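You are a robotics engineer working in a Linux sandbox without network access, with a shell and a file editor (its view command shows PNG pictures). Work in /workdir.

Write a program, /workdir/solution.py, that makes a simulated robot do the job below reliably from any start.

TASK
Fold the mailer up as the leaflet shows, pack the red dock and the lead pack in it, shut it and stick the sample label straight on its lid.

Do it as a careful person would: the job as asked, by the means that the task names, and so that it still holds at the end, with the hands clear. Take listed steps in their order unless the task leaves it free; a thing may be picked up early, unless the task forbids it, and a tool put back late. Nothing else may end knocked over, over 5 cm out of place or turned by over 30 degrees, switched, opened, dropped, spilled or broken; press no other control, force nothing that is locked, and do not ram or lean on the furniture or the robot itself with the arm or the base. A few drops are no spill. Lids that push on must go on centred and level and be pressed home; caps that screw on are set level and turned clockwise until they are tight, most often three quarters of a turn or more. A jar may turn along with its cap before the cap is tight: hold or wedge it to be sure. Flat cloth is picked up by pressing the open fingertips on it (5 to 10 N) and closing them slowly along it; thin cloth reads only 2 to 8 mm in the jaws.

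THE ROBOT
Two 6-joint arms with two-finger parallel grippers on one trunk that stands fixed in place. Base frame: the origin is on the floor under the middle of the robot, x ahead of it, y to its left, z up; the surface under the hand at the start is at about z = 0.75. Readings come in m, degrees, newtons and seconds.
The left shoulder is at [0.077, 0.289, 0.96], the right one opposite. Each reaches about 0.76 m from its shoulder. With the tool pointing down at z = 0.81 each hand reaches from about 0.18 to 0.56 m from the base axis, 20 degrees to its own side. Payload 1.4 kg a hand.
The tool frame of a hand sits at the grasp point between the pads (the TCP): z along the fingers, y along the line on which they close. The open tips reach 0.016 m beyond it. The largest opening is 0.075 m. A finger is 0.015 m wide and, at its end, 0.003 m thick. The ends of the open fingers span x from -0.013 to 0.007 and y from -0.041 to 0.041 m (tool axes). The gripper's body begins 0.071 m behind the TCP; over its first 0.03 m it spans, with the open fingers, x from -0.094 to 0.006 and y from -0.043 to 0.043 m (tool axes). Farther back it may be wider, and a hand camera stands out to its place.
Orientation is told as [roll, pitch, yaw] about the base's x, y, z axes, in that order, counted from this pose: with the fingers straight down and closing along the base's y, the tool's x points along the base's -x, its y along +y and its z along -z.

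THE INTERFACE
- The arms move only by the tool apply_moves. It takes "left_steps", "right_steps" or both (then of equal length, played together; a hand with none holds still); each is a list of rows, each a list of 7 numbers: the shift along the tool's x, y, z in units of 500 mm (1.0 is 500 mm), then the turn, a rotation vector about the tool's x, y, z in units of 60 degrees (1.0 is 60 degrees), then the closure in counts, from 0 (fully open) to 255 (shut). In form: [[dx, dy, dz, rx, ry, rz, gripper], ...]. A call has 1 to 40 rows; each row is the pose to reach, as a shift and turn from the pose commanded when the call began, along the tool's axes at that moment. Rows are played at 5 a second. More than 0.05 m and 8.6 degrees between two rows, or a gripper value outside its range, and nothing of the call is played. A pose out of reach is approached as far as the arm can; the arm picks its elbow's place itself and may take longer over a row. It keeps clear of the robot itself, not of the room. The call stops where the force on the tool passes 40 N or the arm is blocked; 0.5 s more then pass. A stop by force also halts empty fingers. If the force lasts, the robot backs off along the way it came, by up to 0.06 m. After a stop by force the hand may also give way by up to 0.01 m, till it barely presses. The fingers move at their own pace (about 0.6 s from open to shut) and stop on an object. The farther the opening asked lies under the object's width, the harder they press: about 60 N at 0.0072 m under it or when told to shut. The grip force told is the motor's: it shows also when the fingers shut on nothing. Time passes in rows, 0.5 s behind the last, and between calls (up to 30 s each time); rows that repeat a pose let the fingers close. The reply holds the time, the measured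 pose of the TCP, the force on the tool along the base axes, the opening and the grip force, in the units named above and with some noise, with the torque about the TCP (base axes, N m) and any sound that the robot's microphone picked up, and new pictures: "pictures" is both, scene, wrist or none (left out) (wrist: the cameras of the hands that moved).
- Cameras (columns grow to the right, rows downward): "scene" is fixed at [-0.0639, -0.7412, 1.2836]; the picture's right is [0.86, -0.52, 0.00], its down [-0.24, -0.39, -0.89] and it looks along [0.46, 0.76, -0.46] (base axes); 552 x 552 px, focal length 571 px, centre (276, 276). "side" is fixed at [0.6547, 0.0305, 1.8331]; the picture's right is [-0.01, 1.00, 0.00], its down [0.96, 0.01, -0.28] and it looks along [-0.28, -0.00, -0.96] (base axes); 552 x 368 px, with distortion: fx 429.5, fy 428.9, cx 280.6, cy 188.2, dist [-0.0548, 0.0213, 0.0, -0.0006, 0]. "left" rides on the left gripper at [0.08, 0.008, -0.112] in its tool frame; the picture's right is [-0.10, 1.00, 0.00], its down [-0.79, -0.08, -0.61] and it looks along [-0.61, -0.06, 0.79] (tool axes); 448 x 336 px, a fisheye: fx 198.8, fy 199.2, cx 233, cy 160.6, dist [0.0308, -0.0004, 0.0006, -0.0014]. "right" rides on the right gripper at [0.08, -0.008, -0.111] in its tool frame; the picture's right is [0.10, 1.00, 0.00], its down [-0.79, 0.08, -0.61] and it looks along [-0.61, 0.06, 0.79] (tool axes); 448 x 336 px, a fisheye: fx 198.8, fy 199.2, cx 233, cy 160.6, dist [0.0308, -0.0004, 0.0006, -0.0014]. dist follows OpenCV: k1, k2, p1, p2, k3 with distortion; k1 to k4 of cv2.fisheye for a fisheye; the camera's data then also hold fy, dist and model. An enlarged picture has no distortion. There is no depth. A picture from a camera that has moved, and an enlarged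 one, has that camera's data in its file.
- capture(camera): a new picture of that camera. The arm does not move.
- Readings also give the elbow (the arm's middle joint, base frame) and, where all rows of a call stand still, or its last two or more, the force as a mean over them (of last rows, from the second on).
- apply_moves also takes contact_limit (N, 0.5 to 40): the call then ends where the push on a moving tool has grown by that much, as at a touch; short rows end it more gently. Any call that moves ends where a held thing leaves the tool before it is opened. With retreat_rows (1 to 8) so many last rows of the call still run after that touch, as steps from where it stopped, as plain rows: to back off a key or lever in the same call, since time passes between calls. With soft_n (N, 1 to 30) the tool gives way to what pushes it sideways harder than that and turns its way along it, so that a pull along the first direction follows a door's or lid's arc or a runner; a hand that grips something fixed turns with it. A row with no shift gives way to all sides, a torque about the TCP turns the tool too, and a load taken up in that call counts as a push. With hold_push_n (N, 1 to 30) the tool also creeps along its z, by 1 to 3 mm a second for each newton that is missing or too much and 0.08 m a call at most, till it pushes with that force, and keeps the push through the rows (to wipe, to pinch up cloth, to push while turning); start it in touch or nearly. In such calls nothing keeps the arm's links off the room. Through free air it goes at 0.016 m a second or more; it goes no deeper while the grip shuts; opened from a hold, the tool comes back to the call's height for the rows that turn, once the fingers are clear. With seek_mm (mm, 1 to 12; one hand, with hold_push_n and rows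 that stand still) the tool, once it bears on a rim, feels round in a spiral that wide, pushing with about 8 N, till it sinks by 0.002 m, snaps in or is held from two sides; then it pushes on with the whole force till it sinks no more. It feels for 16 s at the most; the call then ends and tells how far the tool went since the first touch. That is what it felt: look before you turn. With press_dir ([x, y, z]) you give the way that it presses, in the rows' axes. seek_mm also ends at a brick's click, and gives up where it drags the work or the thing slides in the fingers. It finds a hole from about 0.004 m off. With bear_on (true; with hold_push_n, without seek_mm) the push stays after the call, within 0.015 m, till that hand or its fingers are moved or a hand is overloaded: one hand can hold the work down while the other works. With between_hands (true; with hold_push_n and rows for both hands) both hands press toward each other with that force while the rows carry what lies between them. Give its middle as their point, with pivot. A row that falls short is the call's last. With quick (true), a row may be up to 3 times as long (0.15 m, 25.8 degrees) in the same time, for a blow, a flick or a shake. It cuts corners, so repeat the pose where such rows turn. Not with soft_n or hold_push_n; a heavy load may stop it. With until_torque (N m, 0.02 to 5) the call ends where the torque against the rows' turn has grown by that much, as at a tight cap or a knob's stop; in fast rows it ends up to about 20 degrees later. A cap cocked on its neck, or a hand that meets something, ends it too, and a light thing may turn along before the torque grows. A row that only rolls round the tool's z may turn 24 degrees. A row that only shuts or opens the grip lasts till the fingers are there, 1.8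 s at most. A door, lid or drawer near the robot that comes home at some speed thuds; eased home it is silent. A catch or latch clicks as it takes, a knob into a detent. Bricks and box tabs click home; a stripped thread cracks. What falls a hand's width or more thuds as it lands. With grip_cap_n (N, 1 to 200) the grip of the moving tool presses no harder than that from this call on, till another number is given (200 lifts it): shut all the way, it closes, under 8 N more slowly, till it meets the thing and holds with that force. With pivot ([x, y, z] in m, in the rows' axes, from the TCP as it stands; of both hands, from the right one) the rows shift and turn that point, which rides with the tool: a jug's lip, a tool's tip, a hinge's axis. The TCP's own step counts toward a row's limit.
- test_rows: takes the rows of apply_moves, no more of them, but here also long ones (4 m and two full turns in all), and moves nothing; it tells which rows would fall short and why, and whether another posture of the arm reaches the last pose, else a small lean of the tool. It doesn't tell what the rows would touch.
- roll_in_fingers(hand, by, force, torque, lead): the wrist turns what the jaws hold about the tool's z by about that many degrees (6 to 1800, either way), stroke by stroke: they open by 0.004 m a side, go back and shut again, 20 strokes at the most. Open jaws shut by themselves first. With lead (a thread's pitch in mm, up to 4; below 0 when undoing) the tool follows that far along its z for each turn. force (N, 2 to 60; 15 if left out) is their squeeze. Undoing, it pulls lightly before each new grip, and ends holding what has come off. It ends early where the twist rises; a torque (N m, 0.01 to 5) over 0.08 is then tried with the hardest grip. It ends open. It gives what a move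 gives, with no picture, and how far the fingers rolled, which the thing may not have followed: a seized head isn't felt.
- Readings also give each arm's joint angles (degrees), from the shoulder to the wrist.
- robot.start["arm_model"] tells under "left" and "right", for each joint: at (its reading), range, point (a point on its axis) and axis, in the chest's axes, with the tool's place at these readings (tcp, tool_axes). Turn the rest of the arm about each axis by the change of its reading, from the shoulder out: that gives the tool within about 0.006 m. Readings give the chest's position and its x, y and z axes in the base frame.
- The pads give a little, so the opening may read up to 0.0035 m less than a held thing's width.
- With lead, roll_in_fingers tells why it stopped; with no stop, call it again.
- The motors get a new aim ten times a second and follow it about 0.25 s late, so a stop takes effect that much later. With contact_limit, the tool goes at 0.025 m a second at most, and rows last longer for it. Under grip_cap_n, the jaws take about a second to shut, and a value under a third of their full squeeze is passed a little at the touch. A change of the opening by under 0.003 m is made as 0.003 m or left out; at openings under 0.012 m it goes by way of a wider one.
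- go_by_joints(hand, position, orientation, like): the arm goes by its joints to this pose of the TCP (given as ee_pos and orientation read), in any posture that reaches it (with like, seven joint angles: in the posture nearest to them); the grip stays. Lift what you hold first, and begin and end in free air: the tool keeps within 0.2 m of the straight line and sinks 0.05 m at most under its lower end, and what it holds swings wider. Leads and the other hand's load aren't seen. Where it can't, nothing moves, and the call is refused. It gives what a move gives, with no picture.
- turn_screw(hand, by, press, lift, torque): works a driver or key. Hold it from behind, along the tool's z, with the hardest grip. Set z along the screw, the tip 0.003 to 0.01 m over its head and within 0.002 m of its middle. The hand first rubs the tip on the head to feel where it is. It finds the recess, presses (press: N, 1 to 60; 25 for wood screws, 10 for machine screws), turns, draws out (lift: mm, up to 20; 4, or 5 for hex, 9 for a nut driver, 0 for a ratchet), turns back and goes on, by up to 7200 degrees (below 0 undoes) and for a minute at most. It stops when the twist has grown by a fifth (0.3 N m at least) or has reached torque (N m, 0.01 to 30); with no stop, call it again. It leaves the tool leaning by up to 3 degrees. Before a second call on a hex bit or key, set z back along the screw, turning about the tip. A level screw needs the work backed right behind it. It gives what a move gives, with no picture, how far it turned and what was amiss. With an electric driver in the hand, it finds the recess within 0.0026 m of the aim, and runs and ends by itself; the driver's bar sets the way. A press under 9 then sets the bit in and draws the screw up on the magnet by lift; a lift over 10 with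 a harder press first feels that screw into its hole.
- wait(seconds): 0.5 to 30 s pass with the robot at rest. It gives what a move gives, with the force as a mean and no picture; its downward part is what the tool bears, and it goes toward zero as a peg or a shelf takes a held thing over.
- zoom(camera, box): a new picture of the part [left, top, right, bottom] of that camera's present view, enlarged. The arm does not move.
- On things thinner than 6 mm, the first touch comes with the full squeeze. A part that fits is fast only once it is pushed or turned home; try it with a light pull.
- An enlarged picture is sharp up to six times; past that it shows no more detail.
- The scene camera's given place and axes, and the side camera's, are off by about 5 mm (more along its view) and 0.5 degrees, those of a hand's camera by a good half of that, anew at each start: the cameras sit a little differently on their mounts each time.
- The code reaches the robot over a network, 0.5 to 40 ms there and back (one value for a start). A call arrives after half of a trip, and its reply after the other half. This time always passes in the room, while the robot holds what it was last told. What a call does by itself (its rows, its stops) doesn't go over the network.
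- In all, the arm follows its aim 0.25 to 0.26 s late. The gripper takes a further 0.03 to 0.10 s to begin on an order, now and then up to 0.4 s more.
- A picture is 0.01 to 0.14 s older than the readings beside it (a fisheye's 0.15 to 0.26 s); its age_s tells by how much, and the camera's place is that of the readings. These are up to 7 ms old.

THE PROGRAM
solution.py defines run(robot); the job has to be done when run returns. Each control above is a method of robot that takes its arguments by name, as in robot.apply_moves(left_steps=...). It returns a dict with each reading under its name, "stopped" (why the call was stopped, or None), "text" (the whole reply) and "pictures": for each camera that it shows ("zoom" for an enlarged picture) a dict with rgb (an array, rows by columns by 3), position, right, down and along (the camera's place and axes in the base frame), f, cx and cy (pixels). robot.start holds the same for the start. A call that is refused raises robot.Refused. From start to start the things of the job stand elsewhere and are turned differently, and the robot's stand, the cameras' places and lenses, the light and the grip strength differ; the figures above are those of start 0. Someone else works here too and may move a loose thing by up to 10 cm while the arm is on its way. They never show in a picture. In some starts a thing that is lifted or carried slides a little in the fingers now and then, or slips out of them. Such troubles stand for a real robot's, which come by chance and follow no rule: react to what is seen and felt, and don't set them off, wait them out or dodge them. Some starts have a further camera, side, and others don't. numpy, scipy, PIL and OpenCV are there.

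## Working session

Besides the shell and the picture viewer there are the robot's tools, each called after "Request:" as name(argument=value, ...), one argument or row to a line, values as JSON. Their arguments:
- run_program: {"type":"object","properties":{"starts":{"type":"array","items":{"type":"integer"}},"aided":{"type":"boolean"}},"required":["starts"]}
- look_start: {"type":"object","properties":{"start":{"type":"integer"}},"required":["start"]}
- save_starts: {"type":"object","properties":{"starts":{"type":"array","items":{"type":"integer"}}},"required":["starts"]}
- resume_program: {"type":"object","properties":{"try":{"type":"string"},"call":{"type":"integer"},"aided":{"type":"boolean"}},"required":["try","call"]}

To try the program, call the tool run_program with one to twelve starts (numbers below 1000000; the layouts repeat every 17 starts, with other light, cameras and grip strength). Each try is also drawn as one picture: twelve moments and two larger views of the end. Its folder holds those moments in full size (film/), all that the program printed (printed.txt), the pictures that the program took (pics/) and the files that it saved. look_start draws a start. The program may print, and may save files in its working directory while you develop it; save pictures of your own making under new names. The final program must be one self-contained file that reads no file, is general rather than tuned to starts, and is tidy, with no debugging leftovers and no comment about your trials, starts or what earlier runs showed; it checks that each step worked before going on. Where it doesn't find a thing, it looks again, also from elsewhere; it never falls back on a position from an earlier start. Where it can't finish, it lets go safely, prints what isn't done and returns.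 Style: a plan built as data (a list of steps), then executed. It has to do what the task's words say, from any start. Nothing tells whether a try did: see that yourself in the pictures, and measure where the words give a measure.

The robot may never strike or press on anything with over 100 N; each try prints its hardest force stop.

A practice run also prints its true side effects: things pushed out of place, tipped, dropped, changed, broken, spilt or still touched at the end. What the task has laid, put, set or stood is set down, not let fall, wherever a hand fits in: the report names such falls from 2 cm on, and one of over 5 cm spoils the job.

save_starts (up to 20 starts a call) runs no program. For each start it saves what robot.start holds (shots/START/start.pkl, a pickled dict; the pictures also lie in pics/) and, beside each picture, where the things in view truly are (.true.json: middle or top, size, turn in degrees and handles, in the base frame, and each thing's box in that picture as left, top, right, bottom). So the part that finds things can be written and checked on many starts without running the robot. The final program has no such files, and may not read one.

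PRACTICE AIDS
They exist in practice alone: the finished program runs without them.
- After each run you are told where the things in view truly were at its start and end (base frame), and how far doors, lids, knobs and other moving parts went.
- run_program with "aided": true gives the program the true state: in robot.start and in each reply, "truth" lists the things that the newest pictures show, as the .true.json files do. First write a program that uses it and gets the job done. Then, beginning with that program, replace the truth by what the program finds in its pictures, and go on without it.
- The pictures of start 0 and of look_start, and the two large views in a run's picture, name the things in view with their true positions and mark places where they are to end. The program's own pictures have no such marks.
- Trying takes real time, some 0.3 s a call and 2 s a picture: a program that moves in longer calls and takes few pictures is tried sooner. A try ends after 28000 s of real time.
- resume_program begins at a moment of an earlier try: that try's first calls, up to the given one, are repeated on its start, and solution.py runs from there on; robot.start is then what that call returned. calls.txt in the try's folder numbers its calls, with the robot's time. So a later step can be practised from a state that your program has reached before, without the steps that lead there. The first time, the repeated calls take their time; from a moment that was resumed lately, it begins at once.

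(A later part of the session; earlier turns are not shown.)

```bash
cd /workdir && cat src/c_cam.py src/f_rig.py; cat dry.py sum.sh
```

```text
# ---------------------------------------------------------------- cameras
# A hue, and a camera's colour cast, is told as the logarithms of red and of blue over green.
BENCH_AND_CARD, CASTS = np.array([[-0.3, 0.13], [0.17, -0.3]]), np.linspace(-0.24, 0.24, 49)


def cast_votes(rgb):
    """For each colour cast, how much of a picture would be bench and how much card."""
    rgb = cv2.resize(np.float32(rgb), (80, 60), interpolation=cv2.INTER_AREA).reshape(-1, 3)
    rgb = rgb[(rgb.min(1) > 35) & (rgb.max(1) < 250)].T
    near = np.exp(-(((np.log(rgb[::2] / rgb[1]) - BENCH_AND_CARD[..., None])[..., None] - CASTS) / 0.03) ** 2)
    return near[:, 0].swapaxes(1, 2) @ near[:, 1]


def balanced(rgb, votes):
    """The picture without the cast that has the most votes; a slight cast is the likelier one."""
    red, blue = divmod((np.log(votes + 20).sum(0) - 30 * np.add.outer(CASTS ** 2, CASTS ** 2)).argmax(), len(CASTS))
    return np.uint8(np.minimum(rgb / np.exp([CASTS[red], 0, CASTS[blue]]) + 0.5, 255))


class View:
    """One picture with its camera."""

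    def __init__(self, data):
        self.rgb = data['rgb']
        axes = np.array([data['right'], data['down'], data['along']], float).T
        self.told = pose(Rotation.from_matrix(axes).as_matrix(), data['position'])
        self.T = self.told.copy()
        self.f = np.array([data['f'], data.get('fy', data['f'])], float)
        self.c = np.array([data['cx'], data['cy']], float) - 0.5
        self.dist = data.get('dist')
        self.fisheye = data.get('model') == 'fisheye'
        self.size = np.array(self.rgb.shape[1::-1])
        self.smooth = cv2.GaussianBlur(self.rgb.astype(np.float32), (0, 0), 0.6)

    def project(self, P, T=None):
        T = self.T if T is None else T
        d = (np.asarray(P, float) - T[:3, 3]) @ T[:3, :3]
        xy, z, k = d[..., :2], d[..., 2:], self.dist
        if self.fisheye:
            r = np.linalg.norm(xy, axis=-1, keepdims=True) + 1e-12
            t = np.arctan2(r, z)
            u = np.minimum(t, 1.6) ** 2
            xy = xy / r * t * (1 + u * (k[0] + u * (k[1] + u * (k[2] + u * k[3]))))
        else:
            xy = xy / np.maximum(z, 1e-3)
            if k is not None:
                u = np.minimum((xy ** 2).sum(-1, keepdims=True), 2.0)
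                xy = xy * (1 + u * (k[0] + u * (k[1] + u * k[4])))
        return self.c + self.f * xy

    def rays(self, uv):
        """Unit directions, in the camera's axes, of pixels."""
        seen = (np.asarray(uv, float) - self.c) / self.f
        r = np.linalg.norm(seen, axis=-1, keepdims=True) + 1e-12
        t, k = r, self.dist
        for _ in range(6 if k is not None else 0):
            u = np.minimum(t, 1.5) ** 2
            t = r / (1 + u * (k[0] + u * (k[1] + u * (k[2] + u * k[3] if self.fisheye else k[4]))))
        if not self.fisheye:
            t = np.arctan(t)
        return np.concatenate([seen / r * np.sin(t), np.cos(t)], -1)

    def on_plane(self, uv, z):
        d = self.rays(uv) @ self.T[:3, :3].T
        return self.T[:3, 3] + d * ((z - self.T[2, 3]) / d[..., 2:])

    def inside(self, uv, margin=2):
        ok = ((uv > margin) & (uv < self.size - 1 - margin)).all(-1)
        if self.fisheye:
            ok &= np.linalg.norm(uv - self.size / 2, axis=-1) < 0.47 * self.size[0] - margin
        return ok

    def colours(self, uv):
        shape = uv.shape[:-1]
        at = [uv[..., 1].ravel(), uv[..., 0].ravel()]
        return np.stack([map_coordinates(self.smooth[..., k], at, order=1, mode='nearest') for k in range(3)], -1).reshape(shape + (3,))


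def warmth(rgb):
    """About +0.2 on brown card, below 0 on the blue bench, near 0 on greys."""
    return (rgb[..., 0] - rgb[..., 2]) / (rgb.sum(-1) + 30)


def is_card(rgb):
    r, g = rgb[..., 0], rgb[..., 1]
    return (warmth(rgb) > 0.08) & (g > 0.6 * r) & (r > g) & (r > 45)


def is_bench(rgb):
    return (warmth(rgb) < -0.06) & (rgb[..., 2] > 0.85 * rgb[..., 1])


def is_green(rgb):
    return (rgb[..., 1] > 1.3 * rgb[..., 0]) & (rgb[..., 1] > 1.1 * rgb[..., 2])


# ---------------------------------------------------------------- motion
NO_PUSH, FULL_SQUEEZE = np.zeros(3), 200
LEANS = rot(unit(RANDOM.standard_normal((1500, 3))), np.linspace(0, 45, 1500))


class Arm:
    """One arm: its readings, its command, and how its true pose differs from what is read."""

    def __init__(self, hand, reading):
        self.hand, self.s = hand, SIDE[hand]
        self.offset, self.lean, self.mount = np.zeros(6), np.zeros(6), np.eye(4)
        self.opening, self.sent_opening, self.at_work = OPEN, OPEN, False
        self.load, self.load_line = None, None      # what it carries, and points along its middle in the hand's frame
        self.update(reading)
        self.relax()

    def update(self, reading):
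        h = self.hand
        self.told = pose(tool_axes(*reading[h + '_orientation']), reading[h + '_ee_pos']) @ TIP
        self.q = ik(h, self.told)
        self.width = reading[h + '_gripper_width']
        self.force = np.array(reading[h + '_contact_force'], float)

    def relax(self):
        """The command has become the measured pose."""
        self.command, self.aim, self.push, self.queue = self.q.copy(), self.q.copy(), NO_PUSH, np.zeros((0, 7))

    def error(self, q, lean=0.0):
        return self.offset + SAG * gravity_load(self.hand, q) - BACKLASH * lean

    def true_pose(self, q, lean=0.0):
        return fk(self.hand, q + self.error(q, lean))

    @property
    def pose(self):
        return self.true_pose(self.q, self.lean)

    @property
    def goal(self):
        return self.true_pose(self.aim)

    def solve(self, T):
        """Joint readings at which the hand truly is at T."""
        q = ik(self.hand, T)
        return q - self.error(q)

    def within_reach(self, T, margin=8):
        """T, leaned about the fingertips no more than the arm needs, or None."""
        leaned = pose(LEANS @ T[:3, :3], T[:3, 3])
        fine = joint_margin(self.solve(leaned)) > margin
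        return leaned[fine.argmax()] if fine.any() else None

    def bodies(self, T=None, opening=None, push=None):
        """The arm's balls where it truly is and where its command lies."""
        T, opening, push = (self.goal, self.opening, self.push) if T is None else (T, opening, push)
        q = self.solve(T)
        return arm_balls(self.hand, np.stack([ik(self.hand, T), q + give(self.hand, q, push)]), opening)

    def commands(self, q, openings, pushes):
        """The joint command for each step of a way: led by friction and by the push."""
        leans, last = [], self.aim if self.push.any() or len(self.queue) else self.q
        for step in q:
            self.lean = np.clip(self.lean + (step - last) / np.radians(0.2), -1, 1)
            leans.append(self.lean)
            last = step
        self.aim, self.push, self.opening = q[-1], pushes[-1], openings[-1]
        return np.c_[q + (0.85 * FRICTION + BACKLASH) * np.array(leans) + give(self.hand, q, pushes), openings]

    def queued(self, count=0):
        """The last command sent and those that wait, the last one repeated till so many wait."""
        rows = np.r_[[[*self.command, self.sent_opening]], self.queue]
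        return rows[np.minimum(np.arange(max(count + 1, len(rows))), len(rows) - 1)]

    def rows(self, count):
        """Takes so many commands off the queue, as rows."""
        commands, self.queue = self.queued(count)[1:count + 1], self.queue[count:]
        D = TIP @ inv(fk(self.hand, self.command)) @ fk(self.hand, commands[:, :6]) @ inv(TIP)
        self.command, self.sent_opening = commands[-1, :6], commands[-1, 6]
        closure = np.clip(255 * (1 - commands[:, 6] / OPEN), 0, 255)
        return np.c_[D[:, :3, 3] / 0.5, np.degrees(log_rot(D[:, :3, :3])) / 60, closure].tolist()


def resample(values, counts):
    """Each stretch between two rows of values cut into so many steps."""
    return np.concatenate([np.linspace(a, b, n + 1)[1:] for a, b, n in zip(values, values[1:], counts)])


def steps_for(poses, step, turn):
    distance, angle = gap(poses[:-1], poses[1:])
    return np.ceil(np.maximum(np.maximum(distance / step, angle / turn), 1e-6)).astype(int)


class Rig:
    """Both arms, the cameras and the room."""

    def __init__(self, robot):
        self.robot, self.reply, self.room, self.clicks, self.squeeze = robot, robot.start, Room(), 0, FULL_SQUEEZE
        self.arms = {hand: Arm(hand, robot.start) for hand in SIDE}
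        self.left, self.right = self.arms.values()
        self.fixed, self.votes = {}, Counter()

    def other(self, arm):
        return self.right if arm is self.left else self.left

    def call(self, name, **arguments):
        try:
            reply = getattr(self.robot, name)(**arguments)
        except self.robot.Refused as refusal:
            if name == 'apply_moves':
                self.relax()
            raise Trouble('a call was refused: %s' % refusal) from None
        if 'left_ee_pos' in reply:
            for line in reply['text'].split('\n'):  # DEV
                if line and not line.startswith(('t:', 'left_', 'right_', 'chest', 'left joints', 'right joints', 'stops so')):  # DEV
                    log('   !', self.robot.n, line[:170])  # DEV
            self.reply = reply
            self.clicks += len(re.findall('heard:.*click', reply['text']))
            for arm in self.arms.values():
                arm.update(reply)
        return reply

    def enqueue(self, arm, commands):
        """Queues joint commands in rows that are short enough, as early as the other arm's queue leaves room for them."""
        other, commands = self.other(arm), np.r_[arm.queued()[-1:], commands]
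        for step, turn in ((0.046, 8.2), (0.049, 8.5)):
            commands = np.r_[commands[:1], resample(commands, steps_for(fk(arm.hand, commands[:, :6]) @ inv(TIP), step, turn))]
        commands = commands[1:]
        start, theirs = len(arm.queue), other.queue[len(arm.queue):]
        if len(theirs):
            mine, theirs = arm_balls(arm.hand, commands[:, :6], commands[:, 6]), arm_balls(other.hand, theirs[:, :6], theirs[:, 6])
            apart = np.array([(norm(theirs[:, :, None] - balls) - RADII[:, None] - RADII).min((1, 2)) for balls in mine])
            row, their_row = np.nonzero(apart < np.minimum(0.03, apart[:, -1:] - 0.003))
            start += min(max(their_row - row + 3, default=0), len(theirs))
        arm.queue = np.r_[arm.queued(start)[1:], commands]

    def flush(self):
        """Plays all that is queued. Card that gives way between the fingers ends a call and drops both commands, but not the move."""
        while count := min(40, max(len(arm.queue) for arm in self.arms.values())):
            queues = {arm: arm.queued() for arm in self.arms.values()}
            reply = self.call('apply_moves', **{arm.hand + '_steps': arm.rows(count) for arm in queues if len(arm.queue)}, grip_cap_n=self.squeeze)
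            if gave_way := re.search(r'row (\d+).*left the tool', reply['stopped'] or ''):
                for arm in queues:
                    arm.command, arm.queue = arm.q.copy(), arm.queue[:0]
                for arm, queue in queues.items():
                    self.enqueue(arm, queue[min(int(gave_way[1]), len(queue) - 1):])
            elif reply['stopped'] or 'out of reach' in reply['text']:
                self.relax()
                raise Trouble('a move fell short: %s' % (reply['stopped'] or 'out of reach'))

    def relax(self):
        """Sends each hand to where it is, so that its command is known again."""
        for hand, arm in self.arms.items():
            with contextlib.suppress(Trouble):
                self.call('go_by_joints', hand=hand, position=list(self.reply[hand + '_ee_pos']), orientation=list(self.reply[hand + '_orientation']))
            arm.relax()

    def wait(self, seconds):
        self.flush()
        self.call('wait', seconds=seconds)

    def move(self, arm, poses, opening=None, push=NO_PUSH, step=0.028, turn=5.0):
        """Queues straight lines through the poses, leaning a little at the end of its reach."""
        poses = np.r_[[arm.goal], np.reshape(poses, (-1, 4, 4))]
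        for k in np.nonzero(joint_margin(arm.solve(poses)) < 1.5)[0]:
            if k and (leaned := arm.within_reach(poses[k], 2.5)) is not None and gap(leaned, poses[k])[1] < 8:
                poses[k] = leaned
        extras = np.zeros((len(poses), 7))
        extras[0], extras[1:, 0], extras[1:, 1:] = [arm.opening, *wrench(arm.push)], arm.opening if opening is None else opening, wrench(push)
        change, swing = np.diff(extras, axis=0), np.degrees(abs(np.diff(arm.solve(poses), axis=0))).max(1)
        counts = np.ceil(np.max([steps_for(poses, step, turn), norm(change[:, 1:4] / [2.5, 2.5, 5.5]), abs(change[:, 0]) / 0.014, swing / 6], 0)).astype(int)
        q = arm.solve(np.concatenate([blend(A, B, np.arange(1, n + 1) / n) for A, B, n in zip(poses, poses[1:], counts)]))
        if joint_margin(q).min() < 1:
            raise Trouble('the %s hand cannot reach %s' % (arm.hand, np.round(poses[-1, :3, 3], 2)))
        extras = resample(extras, counts)
        self.enqueue(arm, arm.commands(q, extras[:, 0], extras[:, 1:]))

    def travel(self, arm, T, opening=None, touching=()):
        """Queues a curve through free air to T that keeps the arm and its load clear, and the load no lower than at its ends."""
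        opening = arm.opening if opening is None else opening
        first, last, others = arm.aim, arm.solve(T), Sweep(self.other(arm).bodies())
        if joint_margin(last) < 1:
            raise Trouble('the %s hand cannot reach %s' % (arm.hand, np.round(T[:3, 3], 2)))
        scale = np.radians([12, 12, 15, 15, 15, 20])

        def curve(X, t):
            t = t[:, None]
            return first + (last - first) * t + 3 * t * (1 - t) * scale * ((1 - t) * X[:, None, :6] + t * X[:, None, 6:])

        def opening_at(t):
            return arm.opening + (opening - arm.opening) * np.clip(3 * t - 1, 0, 1)

        def tightness(X):
            t = (1 - np.cos(np.linspace(0, np.pi, 22))) / 2
            q = curve(X, t)
            balls = arm_balls(arm.hand, q + arm.error((first + last) / 2), opening_at(t))
            balls = balls.reshape(-1, *balls.shape[2:])
            tight = np.max([self.room.crowding(balls, touching=touching), others.crowding(balls), near_trunk(balls)], 0).reshape(len(X), -1)
            tips = balls[:, 0].reshape(len(X), -1, 3)
            away = np.minimum(norm(tips - tips[:, :1]), norm(tips - tips[:, -1:]))
            loose = self.room.crowding(balls - np.clip(0.3 * away, 0, 0.02).reshape(-1, 1, 1) * EZ, touching=touching).reshape(len(X), -1)
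            parts = [tight, 0.6 * np.minimum(loose, 1.5), strain(q)]
            if arm.load:
                parts.append((tips[:, [0, -1], 2].min(1, keepdims=True) - tips[..., 2]) / 0.018)
            if arm.load and arm.load_line is not None:
                line = apply(arm.true_pose(q.reshape(-1, 6)), arm.load_line[None])
                parts.append(0.9 * np.tanh((0.05 - self.room.distances(line)[1].min((0, 2))) / 0.02).reshape(len(X), -1))
            return np.max(parts, 0)

        def cost(X):
            tight = tightness(X)
            return (tight ** 2).max(1) + (tight ** 2).mean(1) + 0.01 * (X ** 2).sum(1)
        x = np.zeros(12)
        straight = tightness(x[None])[0]
        if straight.max() > max(0.3, straight[0], straight[-1]) + 0.05:
            x = search(cost, 12, count=24, rounds=6)[1]
            if tightness(x[None]).max() > max(0.92, straight[0] + 0.1):
                raise Trouble('no way for the %s hand to %s' % (arm.hand, np.round(T[:3, 3], 2)))
        t = np.linspace(0, 1, 41)
        distance, angle = gap(*(lambda P: (P[:-1], P[1:]))(fk(arm.hand, curve(x[None], t)[0])))
        length = np.r_[0, np.cumsum(np.maximum(distance / 0.038, angle / 7.0) + 1e-6)]
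        n = int(np.ceil(length[-1])) + 1
        even = np.arange(1, n + 1) / n
        t = np.interp(length[-1] * (even - 0.1 * np.sin(2 * np.pi * even) / np.pi), length, t)
        self.enqueue(arm, arm.commands(curve(x[None], t)[0], opening_at(t), np.zeros((n, 3))))

    def free_pose(self, arm, T, others=None):
        """The pose nearest to T in which the arm has room, or None."""
        T = arm.within_reach(T)
        if T is None:
            return None
        others = others or Sweep(self.other(arm).bodies())

        def poses(X):
            return shift(0.02 * X[..., :3]) @ T @ pose(rv(0.2 * X[..., 3:]), np.zeros(3))

        def tightness(X):
            q = ik(arm.hand, poses(X))
            balls = arm_balls(arm.hand, q, OPEN)
            return np.max([strain(q - arm.offset), self.room.crowding(balls), others.crowding(balls), near_trunk(balls)], 0)
        if tightness(np.zeros((1, 6))) < 0.4:
            return T
        x = search(lambda X: 30 * tightness(X) ** 2 + (X ** 2).sum(1), 6, count=30, rounds=5)[1]
        return poses(x) if tightness(x[None]) < 0.6 else None

    def rise(self, arm, height=0.05):
        """Draws the hand back along its fingers and upward."""
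        T = arm.goal
        T = shift(height * unit(EZ - T[:3, 2])) @ T
        leaned = arm.within_reach(T, 3)
        self.move(arm, T if leaned is None else leaned, step=0.015)

    def clear_way(self, arm, bodies):
        """Sends the arm toward its home if it stands where the other one is to go."""
        sweep = Sweep(bodies)
        if sweep.crowding(arm.bodies()).max() > 0:
            T = self.free_pose(arm, home_pose(arm), sweep)
            self.travel(arm, home_pose(arm) if T is None else T)

    def grip(self, arm, opening, squeeze=FULL_SQUEEZE):
        """The squeeze holds till the next grip."""
        self.flush()
        self.squeeze = squeeze
        self.move(arm, [arm.goal] * 3, opening, arm.push)
        self.flush()

    def calm(self, arm):
        """Queues a rest that is long enough for a sharp picture."""
        self.move(arm, [arm.goal] * 3)

    def settle(self, arm, tolerance=0.0012, tries=3):
        """Nudges each joint until the hand is where it was sent."""
        self.flush()
        for _ in range(tries):
            if gap(arm.pose, arm.goal)[0] < tolerance:
                break
            miss = arm.aim + BACKLASH * arm.lean - arm.q
            onward = miss * arm.lean > 0
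            back = ~onward & (np.abs(miss) > np.radians([0.3, 0.15, 0.17, 0.3, 0.4, 0.6]))
            arm.lean = np.where(back, np.sign(miss), arm.lean)
            lead = arm.command + miss * (onward | back) + back * (1.5 * FRICTION + 2 * BACKLASH) * arm.lean
            self.enqueue(arm, [[*lead, arm.opening]])
            self.flush()

    def view(self, camera, box=None):
        """A new picture, whole or enlarged, in true colours."""
        if box is None:
            data = self.call('capture', camera=camera)['pictures'][camera]
        else:
            data = self.call('zoom', camera=camera, box=list(box))['pictures']['zoom']
        self.votes[camera] += cast_votes(data['rgb'])
        return View(dict(data, rgb=balanced(data['rgb'], self.votes[camera])))

    def hand_view(self, arm, box=None):
        """A picture from a hand at rest, placed by the arm's true pose."""
        self.flush()
        view = self.view(arm.hand, box)
        view.T = arm.pose @ arm.mount @ inv(arm.told) @ view.told
        return view


"""dry.py RUN/ck.pkl : runs solution.py on an ideal fake robot (reach check only)"""
import sys,pickle,io,contextlib,traceback,os
import numpy as np
G={'__name__':'sol'};exec(compile(open('/workdir/solution.py').read(),'solution.py','exec'),G)
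globals().update({k:G[k] for k in('fk','ik','pose','rv','Rotation','DOWN','FRICTION','BACKLASH')})
n,arms,fixed,extra,*_=G['load_state'](sys.argv[1])
S=pickle.load(open('/workdir/shots/9/start.pkl','rb'))
class Fake:
    class Refused(Exception): pass
    def __init__(s):
        s.q={h:a['q'].copy() for h,a in arms.items()};s.t=0;s.w={h:a['width'] for h,a in arms.items()};s.start=s.reply()
    def reply(s):
        r={'text':'heard: click' if RIG and any(len(a.push)>3 and a.push[2]<-20 and a.push[3:].any() for a in RIG[0].arms.values()) else '','stopped':None,'t':s.t,'truth':[],'pictures':dict(S['pictures'],zoom=S['pictures']['scene'])}
        for h,q in s.q.items():
            T=fk(h,q)@G['inv'](G['TIP']);r[h+'_ee_pos']=T[:3,3];r[h+'_orientation']=Rotation.from_matrix(T[:3,:3]@DOWN).as_euler('xyz',degrees=True)
            r[h+'_joint angles']=np.insert(np.degrees(q),2,0);r[h+'_gripper_width']=s.w[h];r[h+'_contact_force']=r[h+'_mean force']=r[h+'_torque']=[0,0,0];r[h+'_gripper_force']=0
        return r
    def apply_moves(s,**k):
        for h in s.q:
            if h+'_steps' in k:
                rows=np.array(k[h+'_steps']);assert len(rows)<=40
                Ds=[np.eye(4)]+[pose(rv(np.radians(60*r[3:6])),0.5*r[:3]) for r in rows]
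                for A,B in zip(Ds,Ds[1:]):
                    d,a=G['gap'](A,B)
                    if d>0.05 or a>8.6: print('ROW TOO LONG',h,d,a)
                s.w[h]=0.075*(1-rows[-1,6]/255);n=len(rows)
                s.q[h]=RIG[0].arms[h].aim.copy()
        s.t+=0.5+0.2*n
        return s.reply()
    def __getattr__(s,k): return lambda **kw:s.reply()
RIG=[];_i=G['Rig'].__init__
def init(self,*a): _i(self,*a);RIG[:]=[self]
G['Rig'].__init__=init;G['hand_error']=lambda *a:np.eye(4)
def _look(rig): G['watch'](rig);rig.room.worked={};rig.room.folds['lid']+=45*(rig.room.folds['lid']==45);G['report'](rig)
G['PLAN'][:]=[s._replace(check=_look) if s.check is G['look'] else s for s in G['PLAN']];G['look']=_look;G['survey']=lambda rig:0
G['close_up']=lambda rig,*a:[]
G['fit_label']=lambda c,T,s:T
G['find_thing']=lambda c,name:RIG[0].room.places.get(name)
G['check_load']=lambda *a:0;G['PLAN'][:]=[s._replace(check=_look) if s.check is G['look_at_lid'] else s for s in G['PLAN']]
os.makedirs('/tmp/dry',exist_ok=True);os.chdir('/tmp/dry')
f=Fake();out=io.StringIO()
try:
    with contextlib.redirect_stdout(out): G['run'](f)
    print('dry ok, t=%.0f'%f.t, out.getvalue()[-int(sys.argv[2]):] if len(sys.argv)>2 else '')
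except Exception: print(out.getvalue()[-300:]);print(''.join(traceback.format_exc().splitlines(True)[3:])[-700:])
for l in out.getvalue().splitlines():
    if 'TOO LONG' in l or 'CLASH' in l: print(l)
#!/bin/bash
# sum.sh RUNPREFIX [n] : short form of the logs
for d in /workdir/runs/$1*; do echo "--- ${d##*/}"; grep -v '^    \|^   plan\|^   near\|^   place\|^  File\|^  key\|^why\|stops so far\|^fixed' $d/log.txt | python3 -c "
import sys,re
s='';old={}
for l in sys.stdin:
    l=l.rstrip()
    if l.startswith('##'): s=l[3:].replace('the ','');continue
    if l.startswith('=='):
        out=[]
        for w in l.split()[1:]:
            m=re.match(r'(\w+)=(-?\d+)(\(.*\))?',w)
            if m:
                v=int(m[2])
                if abs(v-old.get(m[1],0))<3 and (not m[3] or '?' in m[3]): continue
                old[m[1]]=v
            out.append(w)
        print(s,*out)
    elif l: print(l)
" | tail -${2:-40} | cut -c1-170; done
```

```bash
cd /workdir && cat src/h_stroke.py; grep -n -B12 -A6 "not as it was" runs/117_start169/log.txt | cut -c1-220 | tail -60
```

```text
# ---------------------------------------------------------------- strokes
PAD, TIPS = mm(5.5, 0, 0), mm(5.5, 2.5, 0)       # half the size of a pad's end and of the shut fingertips


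def key(point, axes, opening=SHUT, push=NO_PUSH, folds=None, finger=0, half=TIPS, toward=-EZ, against=None, share=0.0,
        back=0.0, moved=np.eye(4), step=0.008, ways=(), feel=(), squeeze=None):
    """One moment of a stroke: the hand, turned like axes, has its fingertips at point.

    finger (1 or -1) means the inner end of one finger instead. Of a patch of that half size, the corner is meant that
    leads toward; against is a panel's slab that the fingers must stay behind. share blends the stroke's first and
    last free turn, back draws the hand back along its fingers, and moved then carries the whole pose along.
    step is how far a row goes on the way there; ways are the directions in which the work holds the hand back,
    and feel those in which a touch tells where the work truly is."""
    return dict(point=np.array(point, float), axes=axes, opening=opening, push=wrench(push), folds=folds or {},
                finger=finger, half=half, toward=toward, against=against, share=share, back=back, moved=moved, step=step, squeeze=squeeze,
                ways=np.reshape(ways, (-1, 3)), feel=np.reshape(feel, (-1, 3)))


def overlap(k, R, p):
    """How far the fingers reach through the panel that they push."""
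    balls = np.concatenate([(FINGER + [0, k['opening'] / 2, 0, 0]) * [1, s, 1, 1] for s in (1, -1) if s * k['finger'] >= 0])
    centres = apply(pose(R, p), balls[:, :3])
    beside = np.maximum((centres @ k['against'][:8, :3].T + k['against'][:8, 3]).max(-1) - 0.003, 0)
    return np.maximum(((centres - k['point']) @ k['toward'] + balls[:, 3] - 0.001 - 3 * beside).max(-1), 0)


class Stroke:
    """A hand's way, told in the frame of the work, with some freedom in how the hand is turned.

    It comes through free air, meets the work, works and leaves: four lists of keys.
    freedom holds rotation vectors (degrees) for its beginning and its end; slide holds shifts of the whole way.
    sure is how well the hand's own picture must show the mailer where it is expected.
    A kind of stroke that has been tried again and again gives way to other kinds."""

    def __init__(self, arm, frame, parts, freedom, touching, slide=(), reach=0.03, sure=0.12):
        self.arm, self.frame, self.keys, self.touching, self.reach = arm, frame, sum(parts, []), touching, reach
        self.meets, self.works, self.leaves, _ = np.cumsum([len(part) for part in parts])
        self.freedom = [np.radians(np.reshape(f, (-1, 3))) for f in freedom]
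        self.slide = np.reshape(slide, (-1, 3))
        self.size = sum(map(len, self.freedom)) + len(self.slide)
        self.x, self.price, self.kind, self.sure = np.zeros(self.size), np.full(self.size, 0.03), None, sure
        self.openings = np.array([k['opening'] for k in self.keys])

    @property
    def pushes(self):
        return np.array([k['push'] for k in self.keys]) @ np.kron(np.eye(2), self.frame[:3, :3].T)

    def poses(self, X=None):
        if X is None:
            return self.poses(self.x[None])[:, 0]
        first, change, slide = np.split(2 * np.tanh(X / 2), np.cumsum([len(f) for f in self.freedom]), 1)
        first, poses = rv(first @ self.freedom[0]), []
        for k in self.keys:
            R = (rv(k['share'] * change @ self.freedom[1]) @ first if k['share'] else first) @ k['axes']
            corner = k['finger'] * k['opening'] / 2 * EY + k['half'] * np.tanh(8 * k['toward'] @ R)
            p = k['point'] + slide @ self.slide - turned(R, corner)
            if k['against'] is not None:
                p = p - overlap(k, R, p)[:, None] * k['toward']
            poses.append(self.frame @ k['moved'] @ pose(R, p - k['back'] * R[..., 2]))
        return np.array(poses)

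    def play(self, rig, first, last=None):
        part = slice(first, last)
        if self.keys[part]:
            steps = np.array([k['step'] for k in self.keys[part]])
            rig.move(self.arm, self.poses()[part], self.openings[part], self.pushes[part], steps, 5.0)

    def come(self, rig):
        rig.travel(self.arm, self.poses()[0], self.openings[0])
        self.arm.at_work = True
        self.play(rig, 1, self.meets)

    def sight(self, rig):
        """Corrects the way by what the hand's own camera sees of the mailer."""
        rig.calm(self.arm)
        self.frame = inv(hand_error(rig, self.arm, self.sure)) @ self.frame
        self.play(rig, self.meets - 1, self.meets)
        rig.settle(self.arm, 0.0025, 2)

    def meet(self, rig):
        arm = self.arm
        for n in range(self.meets, self.works):
            self.play(rig, n, n + 1)
            feel = self.keys[n]['feel'] @ self.frame[:3, :3].T
            for _ in range(3 * len(feel)):
                rig.flush()
                short = np.clip(feel @ (arm.pose - arm.goal)[:3, 3], -0.005, 0.005)
                self.frame = shift(short @ feel) @ self.frame
                log('    feel', (short * 1e3).round(1))  # DEV
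                if short.min() > -0.001 or len(feel) > 1:
                    break
                self.play(rig, n, n + 1)

    def begin(self, rig):
        if self.tight > 0.9:
            why(self, rig.room)  # DEV
            raise NoRoom('there is no room for the %s hand' % self.arm.hand)
        self.come(rig)
        self.sight(rig)
        self.meet(rig)

    def work(self, rig):
        """Plays key by key, pushing on harder where the hand is held back. False if the hand lost its way."""
        arm, poses, extra = self.arm, self.poses(), np.zeros(3)
        for n in range(self.works, self.leaves):
            k = self.keys[n]
            ways = k['ways'] @ self.frame[:3, :3].T
            extra, rig.squeeze = ways @ extra @ ways, k['squeeze'] or rig.squeeze
            for _ in range(3 if n == self.leaves - 1 else 1):
                rig.move(arm, poses[n], k['opening'], self.pushes[n] + wrench(extra), k['step'], 5.0)
                rig.flush()
                miss = (arm.goal - arm.pose)[:3, 3]
                log('    ', n, '@%d' % rig.robot.n, (miss @ self.frame[:3, :3] * 1e3).round(), (ways @ extra).round(1), ang(rig, *k['folds']), [round(a) for a in k['folds'].values() if np.ndim(a) == 0], ang(rig, *WATCH), 'w', round(arm.width * 1e3), round(k['opening'] * 1e3))  # DEV
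                snap(rig)  # DEV
                if norm(miss) > 0.025:
                    return False
                leads = give(arm.hand, arm.aim, ways)
                extra = np.clip(ways @ extra + 0.8 * np.linalg.solve(leads * STIFFNESS @ leads.T, ways @ miss), -5, 5) @ ways
                if norm(ways @ miss) < 0.003:
                    break
        return True

    def leave(self, rig):
        if self.arm.at_work:
            self.play(rig, self.leaves)
        self.arm.at_work = False

    def bodies(self):
        return self.arm.bodies(self.poses(), self.openings, self.pushes)

    def tightness(self, X, room, others=None, weight=1.0, moves=None):
        """How tight the way is at each key: 0 with room to spare, 1 at a touch or a joint's stop."""
        arm, tight = self.arm, []
        for n, (k, T, push) in enumerate(zip(self.keys, self.poses(X), self.pushes)):
            q = ik(arm.hand, T if moves is None else moves @ T)
            balls, led = arm_balls(arm.hand, q, k['opening']), q - arm.offset + give(arm.hand, q, push)
            touching = self.touching if self.meets <= n < len(self.keys) - 1 else ()
            leading = arm_balls(arm.hand, led, k['opening'])
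            parts = [room.crowding(balls, k['folds'], touching, self.reach, moves), strain(q - arm.offset), strain(led), near_trunk(leading)]
            if k['against'] is None:
                parts.append(1 - T[:, :3, 2] @ (self.frame @ k['moved'])[:3, :3] @ k['toward'] / 0.15)
            if others is not None:
                parts += [weight * others.crowding(balls), weight * others.crowding(leading)]
            tight.append(np.max(parts, 0))
        return np.array(tight)

    def choose(self, room, others=None, weight=1.0, spread=1.0):
        """Picks the free turns that leave the most room; others is the other arm's sweep."""
        def cost(X):
            tight = self.tightness(X, room, others, weight) ** 2
            return tight.max(0) + 0.3 * tight.mean(0) + X ** 2 @ self.price
        self.cost, self.x = search(cost, self.size, self.x, count=40, rounds=5, spread=spread)
        self.cost += np.clip(0.25 * (room.tried[self.kind] - 1), 0, 0.5) + 0.01 * room.tried[self.kind]
        self.tight = self.tightness(self.x[None], room, others).max()
        return self


def best_of(strokes, room, others=None):
    return min((s.choose(room, others) for s in strokes), key=lambda s: s.cost)


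def plan_pair(room, strokes, holds):
    """The best stroke of one hand together with a hold of the other."""
    pairs, strokes = [], sorted((s.choose(room) for s in strokes), key=lambda s: s.cost)
    for attempt in range(4):
        for stroke in map(copy.copy, strokes):
            if pairs and stroke.cost > pairs[0][0] - 0.05:
                break
            hold = holds(stroke)
            if attempt % 2:
                stroke.choose(room, Sweep(hold.choose(room).bodies()), 0.2)
            for weight in (0.3, 1.0):
                hold.choose(room, Sweep(stroke.bodies()), weight, 0.8)
                stroke.choose(room, Sweep(hold.bodies()), weight, 0.7)
                if hold.tight < 0.3:
                    break
            hold.tight = hold.tightness(hold.x[None], room, Sweep(stroke.bodies())).max()
            pairs = sorted(pairs + [(stroke.cost + hold.cost, stroke, hold)], key=lambda pair: pair[0])
        _, stroke, hold = pairs[0]
        if not 0.5 + 0.1 * attempt < max(stroke.tight, hold.tight) < 2.5 - 0.5 * attempt:
            break
    log('   plan', stroke.arm.hand, attempt, round(stroke.tight, 2), stroke.x.round(1), round(hold.tight, 2), hold.x.round(1))  # DEV
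    return stroke, hold


163-  key 7 room 1.2 ball51@[-119.  -27.  168.] strain 0.0  other 0.0
164-  key 8 room 1.2 ball51@[-119.  -27.  168.] strain 0.0  other 0.0
165-  key 9 room 1.2 ball51@[-119.  -27.  168.] strain 0.0  other 0.0
166-  key 10 room 1.2 ball51@[-119.  -27.  168.] strain 0.0  other 0.0
167-TROUBLE there is no room for the right hand
168-== @346 t605 q0.60/1 front=83 M 274 322 20
169-   find dock 1.2
170-   find label 3.6
171-   find pack 3.3
172-## lift a wing
173-   plan left 1 0.0 [0. 0. 0. 0. 0.] 0.58 [ 4.  -0.1 -1.3 -3.  -2.1]
174-   near 0.04 [-1.4  2.3 -1.3] [ 0.2  0.2 -0.1]
175:TROUBLE the mailer is not as it was
176-== @366 t637 q0.61/1 front=85 M 301 332 23
177-## lift a wing
178-   plan left 3 0.0 [0. 0. 0. 0. 0.] 1.3 [ 3.2 -0.6 -0.9 -3.1 -4.5]
179-   place 51.5 118.5 1.3 [0.222 0.304] 1
180-   plan right 0.03 [1.9]
181-   near 0.52 [-2.8 -5.5  0.8] [ 0.   0.4 -0.2]
--
448-     12 @798 [8. 2. 3.] [0.5] 90/23/120 [90, 12, 125] 90/88/34/-1 w 35 36
449-     13 @799 [9. 3. 3.] [1.2] 90/22/138 [90, 32, 125] 90/88/34/-1 w 26 26
450-     14 @800 [9. 5. 3.] [1.9] 90/54/126 [90, 55, 125] 90/88/34/-1 w 5 2
451-     15 @801 [10.  1.  2.] [] 90/55/125 [90, 90, 90] 90/88/34/-1 w 6 2
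452-     16 @802 [10.  0.  0.] [] 90/56/124 [90, 90, 90] 90/88/34/-1 w 6 2
453-     17 @803 [11.  1.  3.] [] 90/65/115 [90, 90, 90] 90/88/34/-1 w 6 2
454-     18 @804 [15.  2.  9.] [] 90/85/96 [90, 90, 90] 90/88/34/-1 w 6 2
455-   ! 805 heard: click
456-== @811 t1444 q0.75/1 back=90 BEL=90 BER=90 front=90 FEL=90 FER=90 IL=90 IR=90 lid=-56 OL=90 OR=90 TL=90 TR=90 WL=34 M 399 211 -5
457-## bend the tuck
458-   plan right 0.01 [-0.7]
459-   near 0.08 [-2.4 -0.5  5.9] [ 0.2 -0.   0.1]
460:TROUBLE the mailer is not as it was
461-== @819 t1458 q0.75/1 back=90 BEL=90 BER=90 front=90 FEL=90 FER=90 IL=90 IR=90 lid=-56 OL=90 OR=90 TL=90 TR=90 WL=36 M 401 213 -1
462-## bend the tuck
463-   plan right 0.03 [-1.6]
464-   near 0.1 [-1.9 -0.5  4.4] [ 0.3 -0.2  0.1]
465:TROUBLE the mailer is not as it was
466-== @827 t1472 q0.76/1 back=90 BEL=90 BER=90 front=90 FEL=90 FER=90 IL=90 IR=90 lid=-56 OL=90 OR=90 TL=90 TR=90 WL=35 M 404 213 2
467-## bend the tuck
468-   place 7.2 6.4 1.74 [0.399 0.214] -7
469-   plan left 0.0 [0.]
470-   near 0.69 [ 1.  -0.5  1.2] [ 0.1 -0.1  0.4]
471-     6 @831 [ 1. -0.  1.] [0. 0.] -99 [] 90/89/34/-1 w 2 0
```

```bash
cd /workdir && grep -n -B8 -A10 "not as it was" runs/117_start172/log.txt | cut -c1-220 | tail -40; cat exp/dev.py | head -120
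```

```text
272-   plan left 0.0 [0.]
273-   near 0.68 [ 0.8 -0.1  0.8] [ 0.4 -0.3  0.6]
274-     6 @460 [ 1. -1. -1.] [0. 0.] -99 [] 90/89/0/37 w 2 0
275-     7 @461 [ 0.  0. -1.] [ 0.  -0.1] -99 [] 90/89/0/37 w 2 0
276-== @466 t832 q0.77/1 back=90 BEL=90 BER=90 front=90 FEL=90 FER=90 IL=90 IR=90 lid=-52 OL=90 OR=90 TL=90 TR=90 WR=36 M 352 -95 2
277-## bend the tuck
278-   plan left 0.07 [1.3]
279-   near 0.0 [0. 0. 0.] [-0.  0.  0.]
280:TROUBLE the mailer is not as it was
281-== @474 t846 q0.75/1 back=90 BEL=90 BER=90 front=90 FEL=90 FER=90 IL=90 IR=90 lid=-52 OL=90 OR=90 TL=90 TR=90 WR=35 M 355 -95 -1
282-## bend the tuck
283-   plan left 0.21 [1.4]
284-   near 0.3 [-2.5 -0.3  1.8] [ 0.1 -0.3 -0. ]
285-    feel [-0.7 -0.8 -0.4]
286-     6 @480 [-1. -2.  7.] [0.] 21/-58 [19, -52] 90/90/0/37 w 1 0
287-     7 @481 [-0. -2.  5.] [-1.] 40/-58 [37, -52] 90/90/0/37 w 1 0
288-     8 @482 [ 1. -1.  4.] [-1.6] 60/-58 [56, -52] 90/90/0/37 w 1 0
289-     9 @483 [ 0. -1.  1.] [-2.1] 78/-55 [75, -52] 90/90/0/37 w 1 0
290-     10 @484 [-1. -0. -3.] [-2.3] 95/-47 [93, -52] 90/90/0/37 w 1 0
import pickle, os
np.set_printoptions(precision=3, suppress=True, linewidth=170)
def wrap(degrees, period=360): return (degrees + period / 2) % period - period / 2
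def save(name,img): cv2.imwrite(name+'.png',np.ascontiguousarray(img[...,::-1]))
def fzoom(rig,cn,p,rad,name=None):
    V=rig.fixed[cn]
    u,v=V.project(p);k=V.f[0]*rad/np.linalg.norm(p-V.T[:3,3]);a=V.size[0]/V.size[1]
    r=rig.call('zoom',camera=cn,box=[int(max(0,u-k*a)),int(max(0,v-k)),int(min(V.size[0],u+k*a)),int(min(V.size[1],v+k))])
    if name: save(name,r['pictures']['zoom']['rgb'])
    return r
SHORT={'front wall':'front','back wall':'back','lid':'lid','tuck flap':'tuck'}
for _s in SIDE:
    SHORT.update({_s+' front ear':'front ear '+_s,_s+' back ear':'back ear '+_s,_s+' lid wing':'wing '+_s,_s+' outer wall':'outer '+_s,_s+' wall top':'top '+_s,_s+' inner wall':'inner '+_s})
def tfolds(r):
    return {SHORT.get(t['name'][7:],t['name']):t['now'] for t in r.get('truth',[]) if 'now' in t and t['name'].startswith('mailer')}
def tM(r):
    for t in r.get('truth',[]):
        if t['name']=='mailer': return t['centre'],t['yaw']+90,t['tilt']
def abbr(k): return ''.join(w[0] for w in k.split()).upper() if ' ' in k else k
def tstr(r): return ' '.join('%s=%.0f'%(abbr(k),v) for k,v in sorted(tfolds(r).items()) if abs(v)>0.7)+' M=%s'%(tM(r),)
SEEN={};LASTM=[None];FRESH=[{}]
class Counted:
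    def __init__(s,robot,n=0): s.robot=robot;s.n=n;s.last='';s.start=robot.start;s.Refused=robot.Refused
    def __getattr__(s,k):
        f=getattr(s.robot,k)
        def g(**kw):
            s.n+=1;s.last=k;r=f(**kw);SEEN.update(tfolds(r));FRESH[0]={**({} if k=='apply_moves' else FRESH[0]),**tfolds(r)};LASTM[0]=true_M(r) if true_M(r) is not None else LASTM[0]
            return r
        return g
def slim(room):
    if room.bench is None: return room.__dict__
    if not os.path.exists('bench.pkl'): pickle.dump((room.bench,room.open),open('bench.pkl','wb'))
    return dict(room.__dict__,bench='file',open='file')
def state_of(rig,extra={}):
    rest={k:v for k,v in rig.__dict__.items() if k not in('robot','reply','arms','left','right','room','fixed','votes')}
    fixed={k:{n:x for n,x in v.__dict__.items() if n not in('rgb','smooth')} for k,v in getattr(rig,'fixed',{}).items()}
    return pickle.dumps((rig.robot.n,{h:dict(a.__dict__,load=a.load and (a.load[0],tuple(a.load[1]) if a.load[0]=='label' else a.load[1])) for h,a in rig.arms.items()},fixed,extra,slim(rig.room),rest))
AUTO={};_call=Rig.call
def _logged(rig,name,**kw):
    r=_call(rig,name,**kw)
    if 'left_ee_pos' in r: AUTO[rig.robot.n]=state_of(rig)
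    return r
Rig.call=_logged
def checkpoint(rig,name,**extra):
    rig.flush()
    if rig.robot.last not in('apply_moves','wait'): rig.wait(0.5)
    open('ck_%s.pkl'%name,'wb').write(state_of(rig,extra))
    log('CK',name,'call',rig.robot.n)
def load_state(path):
    if '@' in path: d,n=path.split('@');return pickle.loads(pickle.load(open('/workdir/runs/%s/auto.pkl'%d,'rb'))[int(n)])
    return pickle.load(open('/workdir/runs/'+path,'rb'))
def restore(robot,path):
    if ',' in path: path=min(path.split(','),key=lambda p:sum(norm(a['told'][:3,3]-robot.start[h+'_ee_pos']) for h,a in load_state(p)[1].items()))
    n,arms,fixed,extra,room,rest=load_state(path)
    if isinstance(room['bench'],str): room['bench'],room['open']=pickle.load(open('/workdir/runs/%s/bench.pkl'%re.split('[@/]',path)[0],'rb'))
    rig=Rig(Counted(robot,n));rig.room.__dict__.update(room);rig.__dict__.update(rest)
    rig.room.packed=set(rig.room.packed);rig.room.placed=rig.room.placed if isinstance(rig.room.placed,set) else set()
    for h in arms: rig.arms[h].__dict__.update(arms[h])
    for a in rig.arms.values():
        if a.load and a.load[0]=='label': a.load=('label',Grasp(*(*a.load[1],0)[:3]))
    if rig.room.open is None and rig.room.bench is not None:
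        r=rig.room;grid = BENCH_CORNER + BENCH_CELL * np.stack(np.meshgrid(np.arange(120), np.arange(200), [0], indexing='ij'), -1)[:, :, 0]
        r.open=depth_within((r.bench>0)|(np.max([r.free_bench(t*grid) for t in np.linspace(.3,1,15)],0)<.012))
        w=np.zeros(r.bench.shape,np.uint8);cv2.fillConvexPoly(w, cv2.convexHull(np.argwhere((r.bench>0).T)), 1)
        r.middle=min(grid[depth_within(w) > 0.08, :2], key=lambda spot: norm(spot - [0.375, 0]))
    if 'unseen' in room and 'keep_off' not in room: rig.room.keep_off['unseen']=room['unseen']
    if os.path.exists(f:='/workdir/runs/%s/leaflet.pkl'%path.split('@')[0]): rig.room.keep_off['leaflet']=pickle.load(open(f,'rb'))
    rig.fixed={}
    for k,d in fixed.items(): v=View.__new__(View);v.__dict__=d;rig.fixed[k]=v
    return rig,extra
def true_M(r):
    T={t['name']:t for t in r.get('truth',[])}
    if 'mailer' not in T: return None
    c=T['mailer']['centre'];yaws=[T['mailer']['yaw']+90]
    for n,o in(('front wall',90),('back wall',-90),('left outer wall',0),('right outer wall',180)):
        if 'mailer '+n in T: a=T['mailer '+n]['axis'];yaws.append(yaws[0]+wrap(np.degrees(np.arctan2(a[1],a[0]))-o-yaws[0]))
    return flat_pose(c[0],c[1],np.mean(yaws))
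def true_look(rig,expect={}):
    """aided stand-in for the cameras"""
    rig.flush();r=rig.reply if SEEN else rig.call('capture',camera='scene')
    if not r.get('truth'): rig.room.folds.update(expect);return
    f=SEEN;M=LASTM[0]
    rig.room.folds.update({**{k:0 for k in PANELS if k!="floor"},**rig.room.folds,**f})
    if M is not None:
        if not hasattr(rig,'tfix'): rig.tfix=inv(M)@rig.room.M;rig.tworld=rig.room.M@inv(M)
        rig.room.M=rig.tworld@M
    log('== @%d t%.0f'%(rig.robot.n,rig.reply['t']),' '.join('%s=%.0f'%(abbr(k),v) for k,v in sorted(rig.room.folds.items()) if abs(v)>1.5),'M',(rig.room.M[:2,3]*1e3).round(),round(float(yaw_of(rig.room.M)),1))
def hand_pose(p,fingers,camera):
    z=unit(fingers);x=unit(np.asarray(camera,float)-z*(z@np.asarray(camera,float)))
    return pose(np.array([x,np.cross(z,x),z]).T,mm(*p))
def at(T,p): return pose(T[:3,:3],mm(*p))
def rel(M,a): return ((inv(M)@a.pose)[:3,3]*1e3).round(1)
WATCH=[]
def layout(i):
    import json,glob
    return {t['name']:t for f in glob.glob('/workdir/shots/%d/pics/*.true.json'%i) for t in json.load(open(f))['things']}
def true_things(rig):
    if "feeder" in rig.room.things: return
    """dev: obstacles of a start from the saved truth"""
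    L=[layout(i) for i in range(17)]
    T=min(L,key=lambda T:norm(rig.room.M[:2,3]-T['mailer']['centre'][:2])+0.002*abs(yaw_of(rig.room.M)-T['mailer']['yaw']-90) if 'mailer' in T else 9)
    for n,m in(('red dock','dock'),('lead pack','pack'),('sample tray','tray'),('sample label','label')):
        if n in T: t=T[n];rig.room.things[m]=block(getattr(rig,'tworld',np.eye(4))@flat_pose(*t['centre'][:2],t['yaw']),*t['size'][:2],0,t['foot_top_z'][1]-TABLE_Z)
    t=T['sample label'];y=wrap(t['yaw']+90-yaw_of(rig.room.M),180)+yaw_of(rig.room.M)
    rig.room.things['feeder']=block(getattr(rig,'tworld',np.eye(4))@flat_pose(*t['centre'][:2],y)@shift(mm(40,0,0)),0.115,0.105,0,0.075)
def home(rig):
    for a in rig.arms.values():
        if gap(a.goal,home_pose(a))[0]>0.01: rig.travel(a,home_pose(a))
def ang(rig,*names): f=SEEN;return '/'.join('%.0f'%f.get(n,-99) for n in names)
def why(st,room,others=None):
    """dev: tightness per key and kind"""
    arm=st.arm;log('why',arm.hand,st.x.round(1))
    for n,(k,T,push) in enumerate(zip(st.keys,st.poses(st.x[None]),st.pushes)):
        q=ik(arm.hand,T);b=arm_balls(arm.hand,q,k['opening']);led=q-arm.offset+give(arm.hand,q,push)
        tc=st.touching if st.meets<=n<len(st.keys)-1 else ();c=room.crowding(b,k['folds'],tc,st.reach)[0];w=''
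        if c>0.4:
            bb=np.repeat(b,len(RADII),0);bb[~np.eye(len(RADII),dtype=bool)]=[0.4,0,2];cc=room.crowding(bb,k['folds'],tc,st.reach);j=cc.argmax();w='ball%d@%s'%(j,(apply(inv(room.M),b[0,j])*1e3).round())
        s=max(strain(q-arm.offset)[0],strain(led)[0]);o=others.crowding(b)[0] if others else 0
        if max(c,s,o)>0.4: log('  key',n,'room %.1f %s strain %.1f %s other %.1f'%(c,w,s,np.degrees(q[0]).round() if s>0.4 else '',o))
def log(*a):
```

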